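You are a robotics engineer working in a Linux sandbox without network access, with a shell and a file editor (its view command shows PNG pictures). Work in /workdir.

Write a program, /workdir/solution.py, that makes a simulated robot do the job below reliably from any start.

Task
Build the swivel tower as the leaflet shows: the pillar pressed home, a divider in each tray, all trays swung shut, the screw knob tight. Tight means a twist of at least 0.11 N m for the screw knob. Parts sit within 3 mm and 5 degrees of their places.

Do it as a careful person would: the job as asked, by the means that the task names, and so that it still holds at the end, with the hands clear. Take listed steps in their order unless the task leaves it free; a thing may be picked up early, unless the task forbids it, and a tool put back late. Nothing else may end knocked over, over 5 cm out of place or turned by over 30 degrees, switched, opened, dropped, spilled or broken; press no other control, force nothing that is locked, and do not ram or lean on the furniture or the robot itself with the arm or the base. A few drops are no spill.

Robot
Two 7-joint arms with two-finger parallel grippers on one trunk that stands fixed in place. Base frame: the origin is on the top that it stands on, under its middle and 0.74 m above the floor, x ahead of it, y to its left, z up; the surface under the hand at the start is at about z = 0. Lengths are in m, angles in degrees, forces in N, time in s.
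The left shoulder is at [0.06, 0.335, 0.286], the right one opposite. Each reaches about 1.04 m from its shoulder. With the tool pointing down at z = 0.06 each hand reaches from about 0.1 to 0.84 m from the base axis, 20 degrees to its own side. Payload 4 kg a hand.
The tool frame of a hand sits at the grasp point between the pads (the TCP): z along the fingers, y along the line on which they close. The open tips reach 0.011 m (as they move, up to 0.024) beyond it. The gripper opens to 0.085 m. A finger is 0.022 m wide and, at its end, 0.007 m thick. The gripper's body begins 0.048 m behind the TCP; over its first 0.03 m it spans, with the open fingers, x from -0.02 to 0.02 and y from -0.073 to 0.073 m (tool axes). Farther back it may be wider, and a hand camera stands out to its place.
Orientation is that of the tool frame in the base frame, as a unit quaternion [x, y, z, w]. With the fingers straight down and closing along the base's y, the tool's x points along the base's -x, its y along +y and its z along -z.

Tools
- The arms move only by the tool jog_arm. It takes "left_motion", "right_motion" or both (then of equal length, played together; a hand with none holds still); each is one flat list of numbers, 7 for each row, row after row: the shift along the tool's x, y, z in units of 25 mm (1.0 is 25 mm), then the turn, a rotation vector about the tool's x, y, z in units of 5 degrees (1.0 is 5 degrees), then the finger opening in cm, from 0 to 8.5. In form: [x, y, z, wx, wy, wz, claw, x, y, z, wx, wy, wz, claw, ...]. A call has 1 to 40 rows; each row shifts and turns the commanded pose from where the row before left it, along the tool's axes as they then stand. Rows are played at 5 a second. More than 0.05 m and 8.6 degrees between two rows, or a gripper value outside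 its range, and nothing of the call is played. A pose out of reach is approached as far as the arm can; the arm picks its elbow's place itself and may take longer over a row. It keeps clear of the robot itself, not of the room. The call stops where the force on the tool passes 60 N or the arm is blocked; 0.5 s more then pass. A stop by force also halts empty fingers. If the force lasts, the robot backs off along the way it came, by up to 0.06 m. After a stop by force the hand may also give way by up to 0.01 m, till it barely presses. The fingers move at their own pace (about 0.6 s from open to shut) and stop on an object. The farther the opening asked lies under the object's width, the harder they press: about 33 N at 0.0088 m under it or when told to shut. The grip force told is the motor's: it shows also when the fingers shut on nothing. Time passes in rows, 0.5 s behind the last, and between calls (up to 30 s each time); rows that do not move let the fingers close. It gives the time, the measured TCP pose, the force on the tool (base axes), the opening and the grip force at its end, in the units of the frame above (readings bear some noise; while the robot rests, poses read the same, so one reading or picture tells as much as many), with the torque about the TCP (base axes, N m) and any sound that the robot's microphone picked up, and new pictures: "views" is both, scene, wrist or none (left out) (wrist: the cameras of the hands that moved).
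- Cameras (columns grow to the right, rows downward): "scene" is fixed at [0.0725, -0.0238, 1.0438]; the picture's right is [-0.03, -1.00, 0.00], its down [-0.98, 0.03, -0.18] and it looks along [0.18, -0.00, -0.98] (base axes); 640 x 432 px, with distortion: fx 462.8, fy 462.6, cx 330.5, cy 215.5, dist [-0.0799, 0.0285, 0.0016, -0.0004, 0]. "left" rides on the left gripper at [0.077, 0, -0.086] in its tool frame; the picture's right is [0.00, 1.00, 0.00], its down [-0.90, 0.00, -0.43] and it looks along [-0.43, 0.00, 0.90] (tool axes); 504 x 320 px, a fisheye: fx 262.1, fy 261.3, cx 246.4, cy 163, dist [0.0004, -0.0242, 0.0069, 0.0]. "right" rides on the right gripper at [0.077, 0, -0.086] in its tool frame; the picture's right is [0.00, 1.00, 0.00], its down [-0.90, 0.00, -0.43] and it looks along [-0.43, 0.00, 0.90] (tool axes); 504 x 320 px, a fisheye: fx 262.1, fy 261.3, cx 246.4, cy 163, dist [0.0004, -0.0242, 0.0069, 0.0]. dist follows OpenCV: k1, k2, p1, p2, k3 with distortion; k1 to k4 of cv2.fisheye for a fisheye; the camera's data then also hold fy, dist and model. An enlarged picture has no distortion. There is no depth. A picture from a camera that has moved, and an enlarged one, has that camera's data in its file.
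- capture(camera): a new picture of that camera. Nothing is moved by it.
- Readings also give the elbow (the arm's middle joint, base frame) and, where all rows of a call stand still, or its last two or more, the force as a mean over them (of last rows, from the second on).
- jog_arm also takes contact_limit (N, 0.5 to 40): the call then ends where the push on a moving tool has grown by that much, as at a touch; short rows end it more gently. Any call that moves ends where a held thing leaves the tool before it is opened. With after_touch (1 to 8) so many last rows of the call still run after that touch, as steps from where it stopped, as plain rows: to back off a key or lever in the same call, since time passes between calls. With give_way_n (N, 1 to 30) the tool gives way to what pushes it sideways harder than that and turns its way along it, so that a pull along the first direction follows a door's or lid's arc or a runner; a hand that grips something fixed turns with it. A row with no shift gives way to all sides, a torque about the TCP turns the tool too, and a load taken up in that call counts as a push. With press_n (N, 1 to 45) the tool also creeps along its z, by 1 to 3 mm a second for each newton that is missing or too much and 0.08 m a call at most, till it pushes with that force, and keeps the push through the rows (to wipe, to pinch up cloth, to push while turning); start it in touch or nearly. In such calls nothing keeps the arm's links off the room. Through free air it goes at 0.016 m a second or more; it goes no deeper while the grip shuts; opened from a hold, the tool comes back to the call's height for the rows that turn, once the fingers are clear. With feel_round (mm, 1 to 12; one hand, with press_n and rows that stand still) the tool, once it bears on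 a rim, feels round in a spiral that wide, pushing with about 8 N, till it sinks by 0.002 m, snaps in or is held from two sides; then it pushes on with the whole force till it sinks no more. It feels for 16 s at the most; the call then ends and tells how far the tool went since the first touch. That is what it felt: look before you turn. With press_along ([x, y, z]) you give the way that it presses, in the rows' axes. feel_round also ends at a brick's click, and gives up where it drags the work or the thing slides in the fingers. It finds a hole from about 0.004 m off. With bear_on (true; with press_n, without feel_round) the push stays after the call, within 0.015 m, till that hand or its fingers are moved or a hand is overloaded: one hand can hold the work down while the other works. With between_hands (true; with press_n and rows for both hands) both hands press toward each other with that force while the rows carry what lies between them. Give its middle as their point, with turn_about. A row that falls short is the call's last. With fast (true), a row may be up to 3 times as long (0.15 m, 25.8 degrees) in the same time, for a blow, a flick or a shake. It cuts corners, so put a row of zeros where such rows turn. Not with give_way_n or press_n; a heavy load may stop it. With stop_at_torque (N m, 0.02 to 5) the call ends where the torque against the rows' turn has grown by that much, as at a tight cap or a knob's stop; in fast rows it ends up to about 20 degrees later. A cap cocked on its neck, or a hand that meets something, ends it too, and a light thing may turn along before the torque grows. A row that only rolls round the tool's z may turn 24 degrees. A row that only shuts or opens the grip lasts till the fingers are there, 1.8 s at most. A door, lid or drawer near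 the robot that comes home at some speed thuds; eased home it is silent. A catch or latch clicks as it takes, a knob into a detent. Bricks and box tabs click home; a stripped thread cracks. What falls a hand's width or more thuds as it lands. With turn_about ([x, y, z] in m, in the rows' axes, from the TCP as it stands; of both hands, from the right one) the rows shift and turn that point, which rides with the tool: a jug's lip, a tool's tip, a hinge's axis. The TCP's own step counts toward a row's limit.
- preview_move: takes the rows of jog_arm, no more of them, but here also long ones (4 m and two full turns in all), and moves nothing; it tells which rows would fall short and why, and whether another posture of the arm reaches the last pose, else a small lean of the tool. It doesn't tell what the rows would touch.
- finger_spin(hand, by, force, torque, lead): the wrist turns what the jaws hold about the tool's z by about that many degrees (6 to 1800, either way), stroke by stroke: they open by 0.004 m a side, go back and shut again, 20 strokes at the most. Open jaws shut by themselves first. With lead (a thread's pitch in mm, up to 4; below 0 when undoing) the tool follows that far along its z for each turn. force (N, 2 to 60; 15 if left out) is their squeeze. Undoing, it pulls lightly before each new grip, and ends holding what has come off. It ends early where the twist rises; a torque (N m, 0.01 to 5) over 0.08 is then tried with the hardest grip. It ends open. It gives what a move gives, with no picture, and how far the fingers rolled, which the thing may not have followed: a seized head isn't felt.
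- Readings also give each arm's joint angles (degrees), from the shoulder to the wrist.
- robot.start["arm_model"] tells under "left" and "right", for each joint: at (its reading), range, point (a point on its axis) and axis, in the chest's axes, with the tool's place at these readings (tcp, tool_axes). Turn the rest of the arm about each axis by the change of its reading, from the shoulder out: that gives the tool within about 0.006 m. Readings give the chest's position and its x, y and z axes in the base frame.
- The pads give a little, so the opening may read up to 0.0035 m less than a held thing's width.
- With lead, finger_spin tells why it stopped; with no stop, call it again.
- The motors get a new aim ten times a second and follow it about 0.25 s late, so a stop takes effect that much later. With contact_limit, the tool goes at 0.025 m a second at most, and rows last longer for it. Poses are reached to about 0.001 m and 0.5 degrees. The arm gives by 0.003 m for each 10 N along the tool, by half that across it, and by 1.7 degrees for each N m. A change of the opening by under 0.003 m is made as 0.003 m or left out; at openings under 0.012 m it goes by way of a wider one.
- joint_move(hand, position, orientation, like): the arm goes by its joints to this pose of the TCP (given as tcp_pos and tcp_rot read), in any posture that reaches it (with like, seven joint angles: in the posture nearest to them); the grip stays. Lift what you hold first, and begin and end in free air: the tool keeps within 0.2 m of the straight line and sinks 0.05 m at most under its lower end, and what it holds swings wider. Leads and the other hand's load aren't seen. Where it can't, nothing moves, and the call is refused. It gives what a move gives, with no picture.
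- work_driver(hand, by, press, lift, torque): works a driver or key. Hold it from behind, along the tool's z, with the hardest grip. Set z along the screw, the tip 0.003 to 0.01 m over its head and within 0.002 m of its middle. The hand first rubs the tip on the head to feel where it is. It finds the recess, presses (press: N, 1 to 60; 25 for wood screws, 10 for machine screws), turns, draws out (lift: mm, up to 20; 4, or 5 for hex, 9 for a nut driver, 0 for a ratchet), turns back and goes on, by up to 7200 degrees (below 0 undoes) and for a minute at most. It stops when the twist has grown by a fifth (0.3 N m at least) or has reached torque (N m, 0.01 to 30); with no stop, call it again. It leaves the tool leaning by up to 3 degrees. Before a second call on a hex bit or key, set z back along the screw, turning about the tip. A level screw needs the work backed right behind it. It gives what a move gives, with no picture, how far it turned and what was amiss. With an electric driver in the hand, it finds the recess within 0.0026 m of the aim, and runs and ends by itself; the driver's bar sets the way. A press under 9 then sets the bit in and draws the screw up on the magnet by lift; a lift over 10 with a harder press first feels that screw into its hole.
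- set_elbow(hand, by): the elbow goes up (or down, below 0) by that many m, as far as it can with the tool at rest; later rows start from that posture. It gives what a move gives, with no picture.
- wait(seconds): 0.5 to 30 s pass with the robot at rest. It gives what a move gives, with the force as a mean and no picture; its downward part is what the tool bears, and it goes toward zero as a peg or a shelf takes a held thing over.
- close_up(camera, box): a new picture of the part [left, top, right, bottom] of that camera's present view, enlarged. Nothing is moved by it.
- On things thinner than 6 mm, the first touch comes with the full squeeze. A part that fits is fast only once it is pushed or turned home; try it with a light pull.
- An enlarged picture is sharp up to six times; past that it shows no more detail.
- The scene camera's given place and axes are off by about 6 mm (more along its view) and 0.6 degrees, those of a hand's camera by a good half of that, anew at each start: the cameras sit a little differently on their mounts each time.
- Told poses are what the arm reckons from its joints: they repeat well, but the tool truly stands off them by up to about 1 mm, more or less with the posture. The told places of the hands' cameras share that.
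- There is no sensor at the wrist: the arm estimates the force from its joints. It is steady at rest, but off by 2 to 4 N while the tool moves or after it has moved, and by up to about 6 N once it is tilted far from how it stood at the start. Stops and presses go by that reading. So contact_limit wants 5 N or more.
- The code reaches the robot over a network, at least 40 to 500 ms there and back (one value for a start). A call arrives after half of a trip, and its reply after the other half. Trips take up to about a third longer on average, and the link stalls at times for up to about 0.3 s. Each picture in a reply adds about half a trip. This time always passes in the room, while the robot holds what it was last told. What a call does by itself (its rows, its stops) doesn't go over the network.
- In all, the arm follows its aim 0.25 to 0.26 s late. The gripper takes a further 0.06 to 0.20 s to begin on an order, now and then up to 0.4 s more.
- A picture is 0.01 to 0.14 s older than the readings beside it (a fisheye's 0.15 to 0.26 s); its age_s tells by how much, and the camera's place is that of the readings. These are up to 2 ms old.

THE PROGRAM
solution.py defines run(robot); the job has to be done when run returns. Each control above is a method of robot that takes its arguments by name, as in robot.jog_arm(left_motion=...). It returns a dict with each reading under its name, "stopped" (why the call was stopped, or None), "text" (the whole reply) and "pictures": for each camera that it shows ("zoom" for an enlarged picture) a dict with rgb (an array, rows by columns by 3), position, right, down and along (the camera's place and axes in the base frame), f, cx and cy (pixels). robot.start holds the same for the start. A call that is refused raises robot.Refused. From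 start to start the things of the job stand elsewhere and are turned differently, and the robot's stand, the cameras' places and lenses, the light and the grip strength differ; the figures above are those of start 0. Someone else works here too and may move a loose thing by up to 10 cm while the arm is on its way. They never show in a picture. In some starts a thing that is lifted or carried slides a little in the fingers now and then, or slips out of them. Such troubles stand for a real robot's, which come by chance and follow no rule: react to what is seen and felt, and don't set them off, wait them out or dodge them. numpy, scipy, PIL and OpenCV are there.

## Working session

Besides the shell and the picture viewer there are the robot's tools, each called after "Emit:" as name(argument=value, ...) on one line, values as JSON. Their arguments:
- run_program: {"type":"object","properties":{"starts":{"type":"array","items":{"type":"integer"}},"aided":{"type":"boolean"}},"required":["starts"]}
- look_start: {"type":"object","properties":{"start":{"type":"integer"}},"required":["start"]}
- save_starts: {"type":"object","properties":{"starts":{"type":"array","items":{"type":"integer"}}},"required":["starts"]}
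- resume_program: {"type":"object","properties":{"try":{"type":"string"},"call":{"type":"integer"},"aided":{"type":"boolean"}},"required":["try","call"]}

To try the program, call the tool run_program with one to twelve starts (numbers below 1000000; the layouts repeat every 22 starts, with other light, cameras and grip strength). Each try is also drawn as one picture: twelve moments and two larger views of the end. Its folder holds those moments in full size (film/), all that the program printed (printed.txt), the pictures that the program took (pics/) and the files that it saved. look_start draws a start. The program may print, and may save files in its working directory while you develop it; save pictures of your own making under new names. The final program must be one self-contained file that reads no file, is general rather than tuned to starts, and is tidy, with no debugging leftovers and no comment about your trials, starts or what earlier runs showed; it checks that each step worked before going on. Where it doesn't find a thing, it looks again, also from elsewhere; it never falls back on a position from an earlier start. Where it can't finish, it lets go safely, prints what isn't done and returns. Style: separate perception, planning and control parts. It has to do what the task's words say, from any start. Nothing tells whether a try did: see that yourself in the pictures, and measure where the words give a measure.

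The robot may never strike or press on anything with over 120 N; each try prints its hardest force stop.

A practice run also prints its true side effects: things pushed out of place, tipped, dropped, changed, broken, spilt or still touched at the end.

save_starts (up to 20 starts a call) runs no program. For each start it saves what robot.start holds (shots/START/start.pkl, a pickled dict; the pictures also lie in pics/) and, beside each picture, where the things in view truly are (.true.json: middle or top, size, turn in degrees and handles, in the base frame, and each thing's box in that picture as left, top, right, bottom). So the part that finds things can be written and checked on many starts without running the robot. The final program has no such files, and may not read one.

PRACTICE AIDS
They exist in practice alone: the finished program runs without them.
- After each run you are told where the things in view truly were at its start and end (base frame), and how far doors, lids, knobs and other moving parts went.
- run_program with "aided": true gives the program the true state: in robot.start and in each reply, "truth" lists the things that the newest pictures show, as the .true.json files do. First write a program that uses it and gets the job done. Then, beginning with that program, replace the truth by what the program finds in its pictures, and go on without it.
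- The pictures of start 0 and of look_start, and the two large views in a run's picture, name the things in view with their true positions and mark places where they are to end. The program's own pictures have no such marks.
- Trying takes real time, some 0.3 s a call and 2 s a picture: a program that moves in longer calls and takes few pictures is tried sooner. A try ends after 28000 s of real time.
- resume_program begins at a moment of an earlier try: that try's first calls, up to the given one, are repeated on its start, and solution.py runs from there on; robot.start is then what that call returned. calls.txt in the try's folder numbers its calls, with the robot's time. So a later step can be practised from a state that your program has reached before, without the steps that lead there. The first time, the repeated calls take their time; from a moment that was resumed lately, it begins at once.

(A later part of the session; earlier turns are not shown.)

```bash
cd /workdir; ls; cat build.sh; wc -l src/*
```

```text
build.sh
dev
pics
runs
shots
solution.py
src
start0
#!/bin/bash
# build.sh [dev-file ...]: concatenates src/*.py (+ dev extras) into solution.py
cd /workdir; cat src/*.py "$@" > solution.py; cat src/*.py > dev/core.py
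    21 src/00_head.py
   149 src/10_geometry.py
   205 src/20_shapes.py
   581 src/30_perception.py
   523 src/40_planning.py
   164 src/50_control.py
   555 src/60_job.py
  2198 total
```

```bash
cd /workdir; cat src/00_head* src/10_geometry* src/20_shapes*
```

```text
"""Builds the swivel tower: pillar, five trays with a divider each, lid and screw knob.

The file has five parts: geometry, the shapes of the parts and of the hand, perception
(outlines fitted to pictures), planning (grips and arm routes), control (the robot's calls),
and then the job that ties them together.  Lengths are in metres and angles in degrees.
"""
import colorsys
import functools
import itertools
from dataclasses import dataclass, field

import cv2
import numpy as np
from scipy.spatial.distance import cdist
from scipy.spatial.transform import Rotation

MM = 0.001


class Trouble(Exception):
    """A step did not work; the message says how."""


# ======================================================================================
# Geometry
# ======================================================================================

inv = np.linalg.inv
norm = np.linalg.norm


def shift(x=0.0, y=0.0, z=0.0):
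    pose = np.eye(4)
    pose[:3, 3] = x, y, z
    return pose


def turn(vector):
    """The pose of a rotation vector given in radians."""
    pose = np.eye(4)
    pose[:3, :3] = cv2.Rodrigues(np.array(vector, float))[0]
    return pose


def turn_x(angle):
    return turn([np.radians(angle), 0, 0])


def turn_y(angle):
    return turn([0, np.radians(angle), 0])


def turn_z(angle):
    return turn([0, 0, np.radians(angle)])


def rotation_vector(pose):
    return Rotation.from_matrix(pose[:3, :3]).as_rotvec()


def nudge(step):
    """The pose of a small step: three shifts and a rotation vector."""
    return shift(*step[:3]) @ turn(step[3:])


def step_between(start, end):
    change = inv(start) @ end
    return np.r_[change[:3, 3], rotation_vector(change)]


def place(pose, points):
    return np.asarray(points, float) @ pose[:3, :3].T + pose[:3, 3]


def yaw_of(pose):
    return np.degrees(np.arctan2(pose[1, 0], pose[0, 0]))


def tilt_of(pose):
    return np.degrees(np.arccos(np.clip(pose[2, 2], -1, 1)))


def wrap(angle):
    return (angle + 180) % 360 - 180


def apart(a, b):
    """The level distance between two poses."""
    return norm(a[:2, 3] - b[:2, 3])


def levelled(pose, height=0.0):
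    """The pose without its tilt, at a given height."""
    return shift(*pose[:2, 3], height) @ turn_z(yaw_of(pose))


def unit(vectors):
    return vectors / (norm(vectors, axis=-1, keepdims=True) + 1e-12)


DOWN = turn_y(180)


@dataclass
class Solid:
    """A box, or a cylinder along its own z, round the origin of `pose`."""
    pose: np.ndarray
    half: np.ndarray
    round: bool = False

    def moved(self, pose):
        return Solid(pose @ self.pose, self.half, self.round)

    def local(self, points):
        return (points - self.pose[:3, 3]) @ self.pose[:3, :3]

    def distance(self, points):
        """Signed distances of points from the surface."""
        p = self.local(points)
        if self.round:
            out = np.stack([np.hypot(p[..., 0], p[..., 1]), abs(p[..., 2])], -1) - self.half[1:]
        else:
            out = abs(p) - self.half
        return norm(np.maximum(out, 0), axis=-1) + np.minimum(out.max(-1), 0)

    def hides(self, eye, points, depth=1.5 * MM):
        """Whether the sight line to each point runs through more than `depth` of the solid."""
        start = self.local(eye)
        ray = self.local(points) - start + 1e-12
        low, high = (-self.half - start) / ray, (self.half - start) / ray
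        enter, leave = np.minimum(low, high).max(-1), np.maximum(low, high).min(-1)
        if self.round:
            a, b = (ray[..., :2] ** 2).sum(-1), ray[..., :2] @ start[:2]
            root = np.sqrt(np.maximum(b * b - a * (start[:2] @ start[:2] - self.half[0] ** 2), 0))
            enter, leave = np.maximum(enter, (-b - root) / a), np.minimum(leave, (-b + root) / a)
        return (np.minimum(leave, 1) - np.maximum(enter, 0)) * norm(ray, axis=-1) > depth

    def surface(self, spacing):
        """Points spread over the surface."""
        ticks = [np.linspace(-1, 1, int(np.ceil(2 * h / spacing)) + 1) for h in self.half]
        grid = np.stack(np.meshgrid(*ticks), -1).reshape(-1, 3)
        grid = grid[abs(grid).max(1) == 1]
        if self.round:
            grid[:, :2] = unit(grid[:, :2]) * abs(grid[:, :2]).max(1, keepdims=True)
        return place(self.pose, grid * self.half)


def box(x, y, z):
    """A box from its three spans in millimetres."""
    spans = np.array([x, y, z], float) * MM
    return Solid(shift(*spans.mean(1)), abs(spans[:, 1] - spans[:, 0]) / 2)


def cylinder(radius, z, at=(0, 0)):
    """An upright cylinder, in millimetres."""
    half = np.array([radius, radius, abs(z[1] - z[0]) / 2]) * MM
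    return Solid(shift(at[0] * MM, at[1] * MM, np.mean(z) * MM), half, True)


def bar(start, end, width, thickness):
    """A box between two (y, z) points that is `width` wide along x, in millimetres."""
    start, end = np.array(start, float), np.array(end, float)
    angle = np.degrees(np.arctan2(*(end - start)[::-1]))
    half = np.array([width, norm(end - start), thickness]) / 2 * MM
    return Solid(shift(0, *(start + end) / 2 * MM) @ turn_x(angle), half)


def clearance(points, solids):
    """The least distance between points and solids."""
    return min((solid.distance(points).min() for solid in solids), default=1.0)


# ======================================================================================
# Shapes of the parts and of the hand (in millimetres)
#
# Foot, trays, dividers and lid share one frame: the origin is under the middle of a tray,
# y points to the rod and -x to the pillar.
# ======================================================================================

ROD_AT, PEG_AT = (0, 52), (-49.5, 0)
ROD, PEG = shift(0, ROD_AT[1] * MM), shift(PEG_AT[0] * MM)
FOOT_TOP, TRAY_HEIGHT, TRAY_FLOOR = 15 * MM, 24 * MM, 3 * MM
ROD_SHOULDER, STUD_TOP, PEG_TOP = 140 * MM, 152 * MM, 29 * MM
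STAND_TOP, SLOT_FLOOR, SLOT_PITCH = 4 * MM, 8 * MM, 26 * MM
LID_SEAT, THREAD_START, THREAD_END, THREAD_PITCH = 135.5 * MM, 149.3 * MM, 143.3 * MM, MM
TRAY_HUES = {"blue tray": 220, "green tray": 135, "yellow tray": 47, "orange tray": 23,
             "red tray": 1}


def swung(angle, height=0.0):
    """The pose in the tower of a tray that is swung open by an angle."""
    return shift(z=height) @ ROD @ turn_z(angle) @ inv(ROD)


def arc(radius, z, at=(0, 0), span=(0, 360), white=0, spacing=4):
    """Edge samples (point, direction, white) along a level circle.

    `white` is 1 where the inner side is the whiter one, -1 for the outer side, 0 if unknown.
    """
    length = np.radians(span[1] - span[0])
    count = max(int(np.ceil(length * radius / spacing)), int(np.ceil(length * 2.5)))
    angle = np.radians(span[0]) + (np.arange(count) + 0.5) * length / count
    c, s, one = np.cos(angle), np.sin(angle), np.ones(count)
    points = np.stack([at[0] + radius * c, at[1] + radius * s, z * one], 1) * MM
    return np.c_[points, -s, c, 0 * one, white * one]


def line(start, end, white=0, spacing=4):
    """Edge samples along a line; `white` is 1 where its left side is the whiter one."""
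    start, end = np.array(start, float), np.array(end, float)
    count = int(np.ceil(norm(end - start) / spacing))
    points = start + ((np.arange(count) + 0.5) / count)[:, None] * (end - start)
    return np.c_[points * MM, np.tile(np.r_[unit(end - start), white], (count, 1))]


def rectangle(width, length, z, at=(0, 0), corner=0, white=0):
    """Edge samples round a level rectangle with rounded corners."""
    x, y = width / 2 - corner, length / 2 - corner
    centres = np.array([(x, y), (-x, y), (-x, -y), (x, -y)]) + at
    edges = []
    for k, out in enumerate(np.array([(0, 1), (-1, 0), (0, -1), (1, 0)]) * corner):
        edges.append(line([*centres[k] + out, z], [*centres[(k + 1) % 4] + out, z], white))
        if corner:
            edges.append(arc(corner, z, centres[k], (90 * k, 90 * k + 90), white))
    return np.vstack(edges)


@dataclass
class Post:
    """A bare upright cylinder, which shows as two lines."""
    radius: float
    span: tuple
    at: tuple = (0, 0)
    spacing: float = 4

    def samples(self, eye):
        toward = eye[:2] / MM - self.at
        lean = np.arccos(min(self.radius / norm(toward), 1))
        angles = np.arctan2(toward[1], toward[0]) + np.array([lean, -lean])
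        sides = np.array(self.at) + self.radius * np.c_[np.cos(angles), np.sin(angles)]
        return np.vstack([line([*side, self.span[0]], [*side, self.span[1]], 0, self.spacing)
                          for side in sides])


@dataclass
class Cap:
    """A short upright cylinder with rounded edges, which shows as one closed curve."""
    radius: float
    span: tuple
    rounding: float

    def samples(self, eye):
        ring = arc(self.radius - self.rounding, np.mean(self.span), spacing=1.5)
        points, out = ring[:, :3], unit(ring[:, :3] * [1, 1, 0])
        sight = unit(eye - points)
        normal = unit(out * sight[:, 2:] - np.outer((out * sight).sum(1), [0, 0, 1]))
        rise = np.sign(normal[:, 2]) * (np.ptp(self.span) / 2 - self.rounding)
        points = points + (np.outer(rise, [0, 0, 1]) + normal * self.rounding) * MM
        return np.c_[points, np.cross(sight, normal), ring[:, 6]]


@dataclass(eq=False)
class Shape:
    """What a part looks like and the room that it takes."""
    edges: list                                  # sharp edges, as arrays of samples
    solids: list
    curved: list = field(default_factory=list)   # posts, caps and pieces

    def samples(self, eye):
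        """All edge samples as seen from `eye`, a point in the shape's frame."""
        return np.vstack([*self.edges, *(surface.samples(eye) for surface in self.curved)])

    def marks(self):
        """The shape less its first outline, the round middle that matches at any turn."""
        return Shape(self.edges[1:], self.solids, self.curved)

    def skin(self):
        """A few points that span the shape."""
        return np.vstack([solid.surface(0.025) for solid in self.solids])


@dataclass
class Piece:
    """The outline of a shape that sits at a pose within another shape."""
    shape: Shape
    pose: np.ndarray

    def samples(self, eye):
        samples = self.shape.samples(place(inv(self.pose), eye))
        return np.c_[place(self.pose, samples[:, :3]), samples[:, 3:6] @ self.pose[:3, :3].T,
                     samples[:, 6]]


FOOT_MIDDLE = (-6.5, 8.5)
FOOT_OUTLINE = rectangle(124, 126, 15, FOOT_MIDDLE, corner=14.5)
FOOT = Shape(
    [FOOT_OUTLINE, arc(2, 152, ROD_AT, spacing=1.5), arc(3.2, 29, PEG_AT, spacing=2)],
    [box((-68.5, 55.5), (-54.5, 71.5), (0, 15)), cylinder(5, (15, 140), ROD_AT),
     cylinder(3, (140, 151), ROD_AT), cylinder(4, (15, 28), PEG_AT)],
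    [Post(5, (18, 137), ROD_AT), Post(3, (142, 150), ROD_AT), Post(4.3, (16, 26), PEG_AT)])

TRAY_RIM = np.vstack([arc(41, 24, span=(105, 435), white=1), arc(37.8, 24, white=-1)])
TRAY_SLEEVE = np.vstack([arc(9.55, 24, ROD_AT, (-50, 230), white=1, spacing=2),
                         arc(5.4, 24, ROD_AT, white=-1, spacing=2)])
HANDLE = Piece(Shape([arc(4.6, 43, spacing=1.5), arc(4.6, 46.7, spacing=1.5)], [],
                     [Post(4.6, (43.3, 46.4), spacing=0.8)]), shift(z=12 * MM) @ turn_x(90))
RIM = Shape([TRAY_RIM], [])
TRAY = Shape([TRAY_RIM, TRAY_SLEEVE], [cylinder(41, (0, 24)), cylinder(9.5, (0, 24), ROD_AT),
                                       cylinder(4.5, (41, 48.5)).moved(HANDLE.pose)], [HANDLE])


def flute(x):
    """How far the wave of corrugated card lies from the middle of a divider's top edge."""
    return -1.2 * np.sin(2 * np.pi * (x + 1.0) / 7.77)


DIVIDER = Shape([rectangle(74, 3, 20)], [box((-37, 37), (-1.5, 1.5), (0, 20))])

SLOT_LINES = np.vstack([line((-37, y, 28), (37, y, 28)) for y in range(-52, 53, 26)])
RACK = Shape([rectangle(90, 128, 14)], [box((-45, 45), (-64, 64), (0, 14))])

STAND_OUTLINE = rectangle(40, 40, 4)
STAND = Shape([STAND_OUTLINE], [box((-20, 20), (-20, 20), (0, 4)), cylinder(4, (4, 18))])

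PILLAR = Shape(
    [arc(8, 120.5, spacing=2), arc(2.6, 129, spacing=2), arc(8, 0.3, spacing=1.5)],
    [cylinder(8, (0, 120.5)), cylinder(4, (120.5, 128))],
    [Post(8, (2, 119)), Post(4, (121, 126))])

LID_DISC = np.vstack([arc(42, 7, span=(112, 157)), arc(42, 7, span=(203, 428))])
LID = Shape(
    [LID_DISC, arc(12.5, 7, ROD_AT, (-5, 185), spacing=2), arc(5.4, 7, ROD_AT, spacing=2),
     arc(11, 7, PEG_AT, (85, 275), spacing=2), arc(4.6, 7, PEG_AT, spacing=2), arc(8.6, 24)],
    [cylinder(42, (0, 7)), cylinder(12.5, (3, 7), ROD_AT), cylinder(11, (3, 7), PEG_AT),
     cylinder(8.5, (7, 24))])

KNOB = Shape([], [cylinder(13, (10, 19)), cylinder(9, (0, 21))], [Cap(14, (6.5, 21), 3)])


def finger_reach(gap):
    """How far the finger tips stand beyond the TCP at an opening."""
    return (np.sqrt(57.15 ** 2 - (gap / MM / 2 - 5.5) ** 2) - 33.2) * MM


def pad_outline(gap):
    """The edges of both pads that the hand's camera sees, in the tool frame."""
    tip, edges = finger_reach(gap) / MM - 0.4, []
    for inner, outer in np.outer((1, -1), gap / MM / 2 + np.array([0, 8.3])):
        corners = [(-10.1, inner, tip - 35.1), (-10.1, inner, tip), (9.3, inner, tip),
                   (9.3, outer, tip), (9.3, outer, tip - 35.1), (9.3, inner, tip - 35.1)]
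        edges += [line(start, end, spacing=1.5) for start, end in zip(corners, corners[1:])]
    return Shape(edges, [])


def finger_solids(gap):
    """The parts of both fingers that go down round a thing, in the tool frame."""
    inner, tip = gap / MM / 2, finger_reach(gap) / MM
    return [box((-11, 11), (side * inner, side * (inner + thickness)), span)
            for side in (1, -1)
            for thickness, span in ((6.5, (tip - 7, tip)), (12.5, (tip - 44, tip - 7)))]


def hand_solids(gap):
    """The gripper behind its fingers, with the camera and the wrist, in the tool frame."""
    inner, tip = gap / MM / 2, finger_reach(gap) / MM
    knuckle = 57 + 10 * gap / 0.085
    solids = [box((-30, 30), (-42, 42), (-105, -68)), cylinder(40, (-290, -105)),
              box((-57, -31), (-17, 17), (-125, -87)), box((62, 100), (-14, 14), (-120, -93)),
              box((30, 82), (-48, 48), (-176, -140))]
    for side in (1, -1):
        joint = (side * (inner + 8), tip - 44)
        solids += [bar(joint, (side * 13, -78), 39, 12),
                   bar((side * (inner + 14), tip - 40), (side * knuckle, -62), 27, 14),
                   bar((side * (knuckle + 4), -58), (side * 32, -92), 27, 16)]
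    return solids
```

```bash
cd /workdir; cat src/30_perception*
```

```text
# ======================================================================================
# Perception
# ======================================================================================

@dataclass(eq=False)
class Body:
    """A shape at a pose; fits move it along and about the axes of `pivot`, a pose within it."""
    shape: Shape
    pose: np.ndarray
    pivot: np.ndarray = field(default_factory=shift)

    @property
    def frame(self):
        return self.pose @ self.pivot

    def step(self, change):
        self.pose = self.frame @ nudge(change) @ inv(self.pivot)

    def solids(self):
        return [solid.moved(self.pose) for solid in self.shape.solids]

    def skin(self):
        return place(self.pose, self.shape.skin())


def assembly(shown, hidden=()):
    """One shape made of several bodies; the hidden ones add no outlines."""
    return Shape([], [solid for body in (*shown, *hidden) for solid in body.solids()],
                 [Piece(body.shape, body.pose) for body in shown])


class Mount:
    """How a camera truly sits against its told place, and how well that is known."""

    def __init__(self, place_doubt, angle_doubt):
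        self.error = np.eye(4)
        self.weight = np.diag(np.repeat([place_doubt, np.radians(angle_doubt)], 3) ** -2.0)

    def pin(self, point, off):
        """Notes that a known point, given in the camera's frame, is seen `off` from its place."""
        self.error = self.error @ shift(*-off)
        lever = np.c_[np.eye(3), np.cross(np.eye(3), point).T]
        self.weight = self.weight + lever.T @ lever / (0.15 * MM) ** 2


def told_pose(picture):
    """The pose of the camera that took a picture: x to the right, y down, z along the view."""
    pose = shift(*picture["position"])
    pose[:3, :3] = Rotation.from_matrix(
        np.array([picture[axis] for axis in ("right", "down", "along")]).T).as_matrix()
    return pose


class Camera:
    """The lens of a picture at a told pose; `cover` holds the solids of the hand that carries it."""

    def __init__(self, picture, told, mount, cover):
        self.picture, self.told, self.mount, self.cover = picture, told, mount, cover
        self.size = np.array(picture["rgb"].shape[1::-1])

    @property
    def pose(self):
        return self.told @ self.mount.error

    def project(self, points):
        """The pixels of points, and whether they lie in the picture."""
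        picture, pose = self.picture, self.pose
        p = (points - pose[:3, 3]) @ pose[:3, :3]
        flat = p[..., :2] / np.maximum(p[..., 2:], 1e-3)
        square = (flat ** 2).sum(-1, keepdims=True) + 1e-12
        if picture.get("model") == "fisheye":
            angle = np.arctan(np.sqrt(square))
            bend = np.polyval([*picture["dist"][::-1], 1], angle ** 2)
            flat = flat * angle * bend / np.sqrt(square)
        elif picture.get("dist") is not None:
            k1, k2, p1, p2, k3 = picture["dist"]
            flat = (flat * (np.polyval([k3, k2, k1, 1], square) + 2 * flat @ [[p2], [p1]])
                    + square * [p2, p1])
        focal = [picture["f"], picture.get("fy", picture["f"])]
        pixels = flat * focal + [picture["cx"], picture["cy"]]
        inside = (pixels > 2).all(-1) & (pixels < self.size - 3).all(-1) & (square[..., 0] < 3.2)
        return pixels, inside

    def visible(self, points, solids=()):
        seen, eye = self.project(points)[1], self.pose[:3, 3]
        for solid in [*self.cover, *solids]:
            seen &= ~solid.hides(eye, points)
        return seen


class View(Camera):
    """A camera with the picture that it took."""

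    def __init__(self, picture, mount, cover=()):
        super().__init__(picture, told_pose(picture), mount, cover)
        rgb = cv2.GaussianBlur(picture["rgb"].astype(np.float32), (0, 0), 0.6)
        self.colours = np.dstack([rgb, rgb.min(2)])

    def read(self, pixels):
        """Red, green, blue and whiteness at a two-dimensional array of pixels."""
        return cv2.remap(self.colours, pixels.astype(np.float32), None, cv2.INTER_LINEAR,
                         borderMode=cv2.BORDER_REPLICATE)

    def colour(self, points, solids=()):
        """The median colour of the points in sight, or None if most are hidden."""
        seen = self.visible(points, solids)
        if seen.mean() < 0.5:
            return None
        return np.median(self.read(self.project(points[seen])[0][None])[0, :, :3], axis=0)


class EdgeTrace:
    """The edges that a view shows across the visible samples of a body's outline."""
    STEP = 0.5

    def __init__(self, body, view, solids):
        self.view, self.body = view, body
        eye = place(inv(body.pose), view.pose[:3, 3])
        samples = body.shape.samples(eye)
        points = place(body.pose, samples[:, :3])
        seen = view.visible(points, [*solids, *body.solids()])
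        along = samples[:, 3:6] @ body.pose[:3, :3].T
        pixels = view.project(points)[0]
        slope = np.stack([view.project(points + 1e-5 * axis)[0] - pixels
                          for axis in np.eye(3)], -1) / 1e-5
        tangent = np.einsum("nij,nj->ni", slope, along)
        seen &= norm(tangent, axis=1) > 0.2 * norm(slope[:, 0], axis=1)
        self.total, self.count = len(samples), int(seen.sum())
        self.local, self.white = samples[seen, :3], samples[seen, 6]
        self.points, self.pixels, self.tangent = points[seen], pixels[seen], unit(tangent[seen])
        self.normal = self.tangent[:, ::-1] * [-1, 1]
        self.pull = np.einsum("ni,nij->nj", self.normal, slope[seen])

    def response(self, pose):
        """How far each edge moves, in pixels, per step of whatever has that pose."""
        pull = self.pull @ pose[:3, :3]
        return np.c_[pull, np.cross(place(inv(pose), self.points), pull)]

    def scan(self, reach):
        """Finds the edges within `reach` pixels: their offsets and strengths."""
        ticks = np.arange(-np.ceil(reach / self.STEP) - 3, np.ceil(reach / self.STEP) + 4)
        across = self.pixels[:, None] + (ticks * self.STEP)[:, None] * self.normal[:, None]
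        left, middle, right = (self.view.read(across + side * self.tangent[:, None])
                               for side in (-1, 0, 1))
        colour = (left + middle + right) / 3
        rise = colour[:, 2:] - colour[:, :-2]
        slant = norm((right - left)[:, 1:-1, :3], axis=2) / 2 / np.sqrt(3)
        size = np.where(self.white[:, None] == 0, norm(rise[..., :3], axis=2) / np.sqrt(3),
                        np.maximum(rise[..., 3] * -self.white[:, None], 0))
        before, peak, after = size[:, :-2], size[:, 1:-1], size[:, 2:]
        contrast = peak / (colour[:, 2:-2, :3].mean(2) + 25)
        strength = contrast ** 2 / (contrast ** 2 + 0.05 ** 2)
        strength *= peak ** 2 / (peak ** 2 + (2 * slant[:, 1:-1]) ** 2 + 1e-6)
        self.strength = np.where((peak > before) & (peak >= after), strength, 0)
        bend = np.minimum(before - 2 * peak + after, -1e-6)
        self.offset = (ticks[2:-2] + np.clip((before - after) / (2 * bend), -1, 1)) * self.STEP

    def nearest(self, blur):
        """For each sample, the offset and the weight of the likeliest edge."""
        weight = self.strength * np.exp(-0.5 * (self.offset / blur[:, None]) ** 2)
        best = np.arange(self.count), weight.argmax(1)
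        return self.offset[best], weight[best]

    def blur(self, doubt):
        """A doubt in metres as pixels."""
        return np.hypot(norm(self.pull, axis=1) * doubt, 0.6)

    def votes(self, steps, doubt):
        """The support of the edges for each of some small steps of the body."""
        moves = self.response(self.body.frame) @ steps.T
        self.scan(min(abs(moves).max(), 80) + 1)
        sigma = np.median(self.blur(doubt)) / self.STEP
        spread = cv2.GaussianBlur(self.strength.astype(np.float32), (2 * int(3 * sigma) + 1, 1),
                                  sigma) * sigma * np.sqrt(2 * np.pi)
        width = spread.shape[1]
        index = np.clip(np.rint(moves / self.STEP).astype(int) + width // 2, 0, width - 1)
        return np.take_along_axis(np.minimum(spread, 1), index, 1).sum(0)


def traces_of(body, views, solids):
    traces = (EdgeTrace(body, view, solids) for view in views)
    return [trace for trace in traces if trace.count >= 6]


def in_metres(six):
    """Three lengths in millimetres and three angles in degrees as metres and radians."""
    return np.array(six, float) * np.repeat([MM, np.pi / 180], 3)


def search(body, views, span, solids=(), ticks=15):
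    """Moves a body to the best place on a grid of steps within `span` (mm and degrees)."""
    span = in_metres(span)
    axes = [np.linspace(-s, s, ticks) if s else [0] for s in span]
    steps = np.array(list(itertools.product(*axes)))
    doubt = max(span[:3].max(), 0.04 * span[3:].max()) / (ticks - 1)
    traces = traces_of(body, views, solids)
    if traces:
        votes = sum(trace.votes(steps, doubt) for trace in traces)
        votes *= 1 - 0.03 * ((steps / np.maximum(span, 1e-9)) ** 2).sum(1)
        body.step(steps[votes.argmax()])


def refine(bodies, views, freedom, solids=(), mounts=(), doubts=(1.0, 0.6, 0.4, 0.25)):
    """Fits bodies to the edges next to their outlines, and with them the given mounts.

    `freedom` tells how far a body may be off along and about its axes (mm and degrees).
    """
    size = 6 * (len(bodies) + len(mounts))
    stiffness = np.diag(np.maximum(in_metres(freedom), 1e-7) ** -2.0)
    starts = [body.frame for body in bodies] + [mount.error for mount in mounts]
    priors = [stiffness] * len(bodies) + [mount.weight for mount in mounts]
    for doubt in doubts:
        matrix, vector = np.zeros((size, size)), np.zeros(size)
        now = [body.frame for body in bodies] + [mount.error for mount in mounts]
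        for k, prior in enumerate(priors):
            matrix[6 * k:6 * k + 6, 6 * k:6 * k + 6] = prior
            vector[6 * k:6 * k + 6] = prior @ step_between(now[k], starts[k])
        for k, body in enumerate(bodies):
            others = [s for other in bodies if other is not body for s in other.solids()]
            for trace in traces_of(body, views, [*solids, *others]):
                blur = trace.blur(doubt * MM)
                trace.scan(2.5 * blur.max())
                offset, weight = trace.nearest(blur)
                rows = np.zeros((trace.count, size))
                rows[:, 6 * k:6 * k + 6] = trace.response(body.frame)
                if trace.view.mount in mounts:
                    m = 6 * (len(bodies) + mounts.index(trace.view.mount))
                    rows[:, m:m + 6] = -trace.response(trace.view.pose)
                weight = weight / trace.blur(0.3 * MM) ** 2
                matrix += rows.T @ (rows * weight[:, None])
                vector += rows.T @ (offset * weight)
        step = np.linalg.solve(matrix, vector).reshape(-1, 6)
        for body, change in zip(bodies, step):
            body.step(change)
        for mount, change in zip(mounts, step[len(bodies):]):
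            mount.error = mount.error @ nudge(change)


def support(body, view, solids=()):
    """The share of a body's visible outline that lies on edges, and the share that is visible."""
    trace = EdgeTrace(body, view, solids)
    if trace.count < 6:
        return 0.0, 0.0
    blur = trace.blur(0.4 * MM)
    trace.scan(2 * blur.max())
    return trace.nearest(blur)[1].mean(), trace.count / trace.total


def agreement(body, views, solids=(), least_seen=0.4):
    """The mean support of the three best views that show enough of a body."""
    found = [support(body, view, solids) for view in views]
    shares = [share for share, seen in found if seen > least_seen]
    return np.mean(sorted(shares)[-3:]) if shares else 0.0


def hue_of(body, views, samples):
    """The hue and the saturation at some samples of a body, from all views that show them."""
    colours = [view.colour(place(body.pose, samples[:, :3])) for view in views]
    colours = [colour / (colour.max() + 10) for colour in colours if colour is not None]
    if not colours:
        return 0.0, 0.0
    hue, saturation, _ = colorsys.rgb_to_hsv(*np.median(colours, axis=0))
    return 360 * hue, saturation


def flute_contrast(divider, view, solids, steps):
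    """For each small step of a divider, how plainly its flute shows and ends where it should."""
    x = np.arange(-44.5, 45)
    x = x[(abs(flute(x)) > 0.6) & (abs(abs(x) - 37) > 1.2)]
    light, dark = (np.c_[x, side * flute(x), np.full(len(x), 20)] * MM for side in (1, -1))
    seen = view.visible(place(divider.pose, light), solids)
    x, shades = x[seen], []
    if (abs(x) < 37).sum() < 12:
        return np.zeros(len(steps))
    for points in (light, dark):
        points = place(inv(divider.pivot), points[seen])
        moved = points + steps[:, None, :3] + np.cross(steps[:, None, 3:], points)
        shades.append(view.read(view.project(place(divider.frame, moved))[0])[..., :3].mean(2))
    contrast = (shades[0] - shades[1]) / (shades[0] + shades[1] + 10)
    beyond = sum(np.maximum(contrast[:, side * x > 37].sum(1), 0) for side in (1, -1))
    return (contrast[:, abs(x) < 37].sum(1) - beyond) / (abs(x) < 37).sum()


class Plan:
    """The directions of the edges that some views show, laid out on a level plane."""
    CELL = 2 * MM

    def __init__(self, views, height, region, solids=()):
        self.corner, far = np.array(region, float)
        coarse = np.ceil((far - self.corner) / (4 * self.CELL)).astype(int)
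        x, y = (self.corner[k] + (4 * np.arange(coarse[k]) + 1.5) * self.CELL for k in (0, 1))
        points = np.dstack([*np.meshgrid(x, y), np.full(coarse[::-1], height)])
        total, self.field = 1e-3, 0
        for view in views:
            pixels = view.project(points)[0]
            detail = np.minimum(*(norm(np.gradient(pixels, axis=k), axis=2) for k in (0, 1))) / 4
            weight = view.visible(points, solids) * np.minimum(detail, 1.3) ** 3
            weight = cv2.resize(cv2.erode(weight, None), None, fx=4, fy=4)[..., None]
            colour = view.read(cv2.resize(pixels, None, fx=4, fy=4))[..., :3]
            colour = cv2.GaussianBlur(np.log(colour + 20), (0, 0), 0.6)
            dx, dy = (cv2.Sobel(colour, -1, *order, scale=0.125) for order in ((1, 0), (0, 1)))
            xx, yy, xy = (cv2.transform(product, np.ones((1, 3)) / 3)
                          for product in (dx * dx, dy * dy, dx * dy))
            self.field += weight * np.dstack([yy - xx, -2 * xy]) / (xx + yy + 0.03 ** 2)[..., None]
            total += weight
        self.field = (self.field / total).astype(np.float32)

    def template(self, outline, yaw):
        """The cells of a turned outline and the directions expected there."""
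        cells = np.rint(place(turn_z(yaw), outline[:, :3])[:, :2] / self.CELL).astype(int)
        x, y = place(turn_z(yaw), outline[:, 3:6]).T[:2]
        return cells, np.c_[x * x - y * y, 2 * x * y] / len(outline)

    def match(self, outline, yaw):
        """How well a turned outline fits at each cell."""
        cells, directions = self.template(outline, yaw)
        half = abs(cells).max()
        kernel = np.zeros((2 * half + 1, 2 * half + 1, 2), np.float32)
        np.add.at(kernel, (cells[:, 1] + half, cells[:, 0] + half), directions)
        return sum(cv2.filter2D(self.field[..., k], -1, kernel[..., k],
                                borderType=cv2.BORDER_CONSTANT) for k in (0, 1))

    def peaks(self, outline, yaws, count):
        """The poses at which an outline fits best, the best first."""
        scores = np.array([self.match(outline, yaw) for yaw in yaws])
        best = scores.max(0)
        rows, columns = np.nonzero((best == cv2.dilate(best, np.ones((15, 15)))) & (best > 0.15))
        order = np.argsort(-best[rows, columns])[:count]
        return [shift(*self.corner + np.array([c, r]) * self.CELL)
                @ turn_z(yaws[scores[:, r, c].argmax()])
                for r, c in zip(rows[order], columns[order])]

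    def heading(self, outline, pose):
        """The pose, turned on the spot to where an outline fits best."""
        centre = np.rint((pose[:2, 3] - self.corner) / self.CELL).astype(int)

        def score(yaw):
            cells, directions = self.template(outline, yaw)
            column, row = np.clip(cells + centre, 0, np.array(self.field.shape[1::-1]) - 1).T
            return (self.field[row, column] * directions).sum()

        return shift(*pose[:3, 3]) @ turn_z(max(range(0, 360, 3), key=score))


class Finder:
    """Finds the parts that stand on the table, within a region that some views show."""

    def __init__(self, views, region, solids=()):
        self.views, self.region, self.solids, self.plans = views, region, list(solids), {}

    def plan(self, height):
        if height not in self.plans:
            self.plans[height] = Plan(self.views, height * MM, self.region, self.solids)
        return self.plans[height]

    def settle(self, shape, pose, turning=4):
        """A body fitted on the table near a pose, and how well the views agree with it."""
        body = Body(shape, pose)
        views = sorted((view for view in self.views if view.visible(pose[None, :3, 3]).all()),
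                       key=lambda view: norm(view.pose[:3, 3] - pose[:3, 3])
                       / view.picture["f"])[:4] or self.views
        search(body, views, (3, 3, 0, 0, 0, turning), self.solids, ticks=7)
        refine([body], views, (3, 3, 0, 0, 0, turning), self.solids, doubts=(0.8, 0.5, 0.3))
        return agreement(body, views, self.solids, 0.25), body

    @staticmethod
    def best(found, least):
        score, body = max(found, key=lambda item: item[0], default=(0, None))
        return body if score >= least else None

    def rims(self):
        return [Body(RIM, pose) for pose in self.plan(24).peaks(TRAY_RIM, [0], 5)]

    def find(self, name):
        """A part by its name, or None."""
        if name in TRAY_HUES:
            return self.best([(score, body) for score, body, colour in self.trays
                              if colour == name], 0.33)
        if "divider" in name:
            raise RuntimeError("no divider finder yet")
        return {"foot": self.foot, "rack": self.rack, "pillar": self.pillar, "lid": self.lid,
                "knob": self.knob}[name]()

    def trays(self):
        """What may be trays, each with its score and its name by its colour."""
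        plan, found = self.plan(24), []
        for pose in plan.peaks(TRAY_RIM, [0], 9):
            score, body = self.settle(TRAY, plan.heading(TRAY_SLEEVE, pose))
            hue, saturation = hue_of(body, self.views, arc(18, 3))
            name = min(TRAY_HUES, key=lambda name: abs(wrap(TRAY_HUES[name] - hue)))
            if saturation > 0.2:
                found.append((score, body, name))
        return found

    def lid(self):
        plan = self.plan(6)
        poses = [plan.heading(np.vstack(LID.edges[:-1]), pose)
                 for pose in plan.peaks(arc(42, 7), [0], 9)]
        found = [self.settle(LID, pose) for pose in poses]
        return self.best([(score, body) for score, body in found
                          if 15 < hue_of(body, self.views, arc(26, 7))[0] < 50], 0.55)

    def foot(self, shape=FOOT):
        square = rectangle(125, 125, 15, corner=14.5)
        centre = shift(*-np.array(FOOT_MIDDLE) * MM)
        return self.best([self.settle(shape, pose @ turn_z(quarter) @ centre)
                          for pose in self.plan(15).peaks(square, range(0, 90, 5), 3)
                          for quarter in range(0, 360, 90)], 0.5)

    def rack(self):
        """The rack; its dividers tell its place best, as its outline half matches a slot away."""
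        found = (self.settle(RACK, pose)
                 for pose in self.plan(28).peaks(SLOT_LINES, range(0, 180, 6), 3))
        return next((body for score, body in found if score > 0.45), None)

    def pillar(self):
        """The pillar on its stand; the pose is that of the stand."""
        shape = assembly([Body(STAND, shift()), Body(PILLAR, shift(z=STAND_TOP))])
        return self.best([self.settle(shape, pose, 8)
                          for pose in self.plan(6).peaks(STAND_OUTLINE, range(0, 90, 10), 8)], 0.35)

    def knob(self):
        found = []
        for pose in self.plan(15).peaks(arc(14, 15, spacing=2), [0], 10):
            score, body = self.settle(KNOB, pose, 0)
            hue, saturation = hue_of(body, self.views, arc(10, 19, spacing=2))
            if 0.1 < saturation < 0.7:
                found.append((score * np.exp(-(wrap(hue - 5) / 24) ** 4), body))
        return self.best(found, 0.3)


class Scene:
    """Where the things of the job are: loose ones on the table, built ones on the foot."""

    def __init__(self):
        self.foot = None      # the pose of the tower
        self.fixed = {}       # the stand and the rack
        self.loose = {}
        self.built = {}       # with poses in the tower's frame, in the order of building

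    def tower(self, but=None, bare=False):
        """The foot with what is built on it, as one body; a bare one shows foot and pillar only."""
        parts = [body for name, body in self.built.items() if name != but]
        layers = [body for body in parts if body.shape in (TRAY, LID) and not bare]
        shown = [Body(FOOT, shift()), *(body for body in parts if body.shape is PILLAR)]
        shown += layers[-1:]
        return Body(assembly(shown, [body for body in parts if body not in shown]), self.foot)

    def track(self, view, solids=(), turns=(0,)):
        """Finds the tower a little off its noted place, perhaps turned round its rod."""
        shape, solids = self.tower().shape, [*solids, *self.on_table()]
        guesses = [Body(shape, self.foot @ swung(angle)) for angle in turns]
        self.foot = levelled(max(guesses, key=lambda g: fit_on_table(g, [view], solids, 6, 5)).pose)

    def refit(self, views, solids, pivot):
        """Fits the tower closely at a point, then its top tray; gives the views' agreement."""
        base, solids = self.tower(bare=True), solids + self.on_table()
        base.pose, base.pivot = levelled(self.foot), shift(*pivot)
        refine([base], views, (2, 2, 1, 0.25, 0.25, 2), solids, doubts=(1, 0.6, 0.4, 0.25, 0.2))
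        self.foot = levelled(base.frame, base.frame[2, 3]) @ inv(base.pivot)
        name = self.open_tray()
        if name:
            noted = self.built[name].pose
            tray = Body(TRAY, self.foot @ swung(yaw_of(noted), noted[2, 3]), ROD)
            others = solids + self.tower(name).solids()
            search(tray, views, (0, 0, 0, 0, 0, 6), others, ticks=25)
            refine([tray], views[-1:], (0.7, 0.7, 0.5, 0, 0, 2), others)
            self.built[name].pose = levelled(inv(self.foot) @ tray.pose, noted[2, 3])
        return agreement(base, views, solids, 0.1)

    def seat(self, step):
        """Where a part belongs; a divider goes where its tray has swung to."""
        if step.kind.shape is DIVIDER:
            return self.foot @ self.built[self.open_tray()].pose @ shift(z=TRAY_FLOOR)
        return self.foot @ step.seat

    def on_table(self, but=None):
        """The solids of all that is not in the tower."""
        bodies = [body for name, body in {**self.fixed, **self.loose}.items() if name != but]
        return [solid for body in bodies for solid in body.solids()]

    def solids(self, but=None, but_built=None):
        tower = [] if self.foot is None else self.tower(but_built).solids()
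        return self.on_table(but) + tower

    def open_tray(self):
        """The name of the top tray, unless there is none or the lid is on it."""
        layers = [name for name, body in self.built.items() if body.shape in (TRAY, LID)]
        return layers[-1] if layers and layers[-1] in TRAY_HUES else None

    def set_rack(self, rack, names):
        """Notes the rack, with its y toward the stand, and the named dividers in its slots."""
        toward = place(inv(rack.pose), self.fixed["stand"].pose[:3, 3])
        rack.pose = rack.pose @ turn_z(0 if toward[1] > 0 else 180)
        self.fixed["rack"] = rack
        for slot, name in enumerate(names):
            self.loose[name] = Body(DIVIDER, rack.pose @ shift(0, (2 - slot) * SLOT_PITCH, SLOT_FLOOR))

    def bench(self):
        """The frame of the work place: at the stand, and turned like the rack."""
        return shift(*self.fixed["stand"].pose[:3, 3]) @ turn_z(yaw_of(self.fixed["rack"].pose))


def calibrate_on_pads(pictures, eye, mount, gap):
    """Pins a hand camera's mount by where its pictures show the pads; `eye` is its told pose."""
    views = [View(picture, mount) for picture in pictures]
    for view in views:
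        view.told = eye
    pads = Body(pad_outline(gap), shift())
    search(pads, views, (9, 9, 9, 0, 0, 0), ticks=19)
    refine([pads], views, (3, 3, 3, 0.3, 0.3, 0.3))
    if agreement(pads, views) > 0.5:
        mount.pin(inv(eye)[:3, 3], pads.pose[:3, 3] @ eye[:3, :3])


def fit_on_table(body, views, solids, span=6, turning=4):
    """Fits a body that stands level within `span` mm of its pose; gives the views' agreement."""
    search(body, views, (span, span, 0, 0, 0, turning), solids, ticks=13)
    refine([body], views, (3, 3, 0.5, 0.2, 0.2, turning), solids)
    return agreement(body, views, solids, 0.12)


def fit_turnable(body, views, solids):
    """Fits a tray or the lid: first its middle, then its turn."""
    fit_on_table(body, views, solids, 7, 0)
    ears = body.shape.marks()
    turned = [Body(ears, body.pose @ turn_z(angle)) for angle in (0, -12, 12, -24, 24)]
    best = max(turned, key=lambda guess: fit_on_table(guess, views, solids, 0, 7))
    body.pose = body.pose @ turn_z(yaw_of(inv(body.pose) @ best.pose))
    refine([body], views, (3, 3, 0.5, 0.2, 0.2, 4), solids)
    return min(agreement(body, views, solids, 0.12),
               agreement(Body(ears, body.pose), views, solids, 0.12) + 0.1)


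def fit_in_tower(body, views, solids):
    """Fits a part that may sit a little high, askew or turned on the tower."""
    turning, tipping = 8 * (body.shape in (TRAY, LID)), 2 * (body.shape is not KNOB)
    search(body, views, (3, 3, 3, 0, 0, turning), solids, ticks=7)
    refine([body], views, (2, 2, 1.5, tipping, tipping, turning), solids,
           doubts=(1.5, 1, 0.7, 0.4, 0.25))
    return agreement(body, views, solids, 0.1)


def fit_divider(body, view, solids, span):
    """Fits a divider within `span` (mm and degrees) of its pose; gives its flute's contrast."""
    start, coarse = body.frame, np.array([1, 0.6, 1, 1, 2, 0.8])
    likely = in_metres((3, 6, 1.5, 1, 1.5, 3))
    for span, ticks in ((span, coarse), (np.minimum(span, coarse), coarse / 4)):
        axes = [np.linspace(-s, s, 2 * int(np.ceil(s / tick)) + 1) for s, tick in zip(span, ticks)]
        steps = in_metres(list(itertools.product(*axes)))
        contrast = flute_contrast(body, view, solids, steps)
        far = np.log1p(((steps + step_between(start, body.frame)) / likely) ** 2).sum(1)
        best = np.argmax((contrast + 0.01) * (1 - 0.05 * far))
        body.step(steps[best])
    return contrast[best]


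def fit_in_hand(body, view):
    """Fits a part whose pivot lies between the pads, where it may have slid and swung."""
    if body.shape is DIVIDER:
        view = View(view.picture, view.mount)    # the top edge shows between the fingers
        return fit_divider(body, view, [], (6, 2.4, 4, 0, 10, 0)) > 0.14
    across, along = (0, 2.4, 0, 3, 0, 3), (5, 0, 3, 0, 9, 0)
    orders, freedom = ([], [across, along], [along, across], [along]), (2, 0.8, 1.5, 1.5, 2.5, 2)
    if body.shape is KNOB:
        orders, freedom = ([(4, 2.4, 0, 0, 0, 0)],), (2, 0.8, 0.2, 0, 0, 0)
    guesses = [Body(body.shape, body.pose, body.pivot) for _ in orders]
    for guess, order in zip(guesses, orders):
        for span in order:
            search(guess, [view], span, ticks=17)
        for doubts in ((2, 1.5, 1.0, 0.6), (1.0, 0.7, 0.5, 0.3, 0.2)):
            if body.shape in (TRAY, LID):
                marks = Body(body.shape.marks(), guess.pose)
                search(marks, [view], (0, 0, 0, 0, 0, 7), ticks=29)
                guess.pose = marks.pose
            refine([guess], [view], freedom, doubts=doubts)
    body.pose = max(guesses, key=lambda guess: agreement(guess, [view], [], 0.08)).pose
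    return agreement(body, [view], [], 0.08) > 0.4
```

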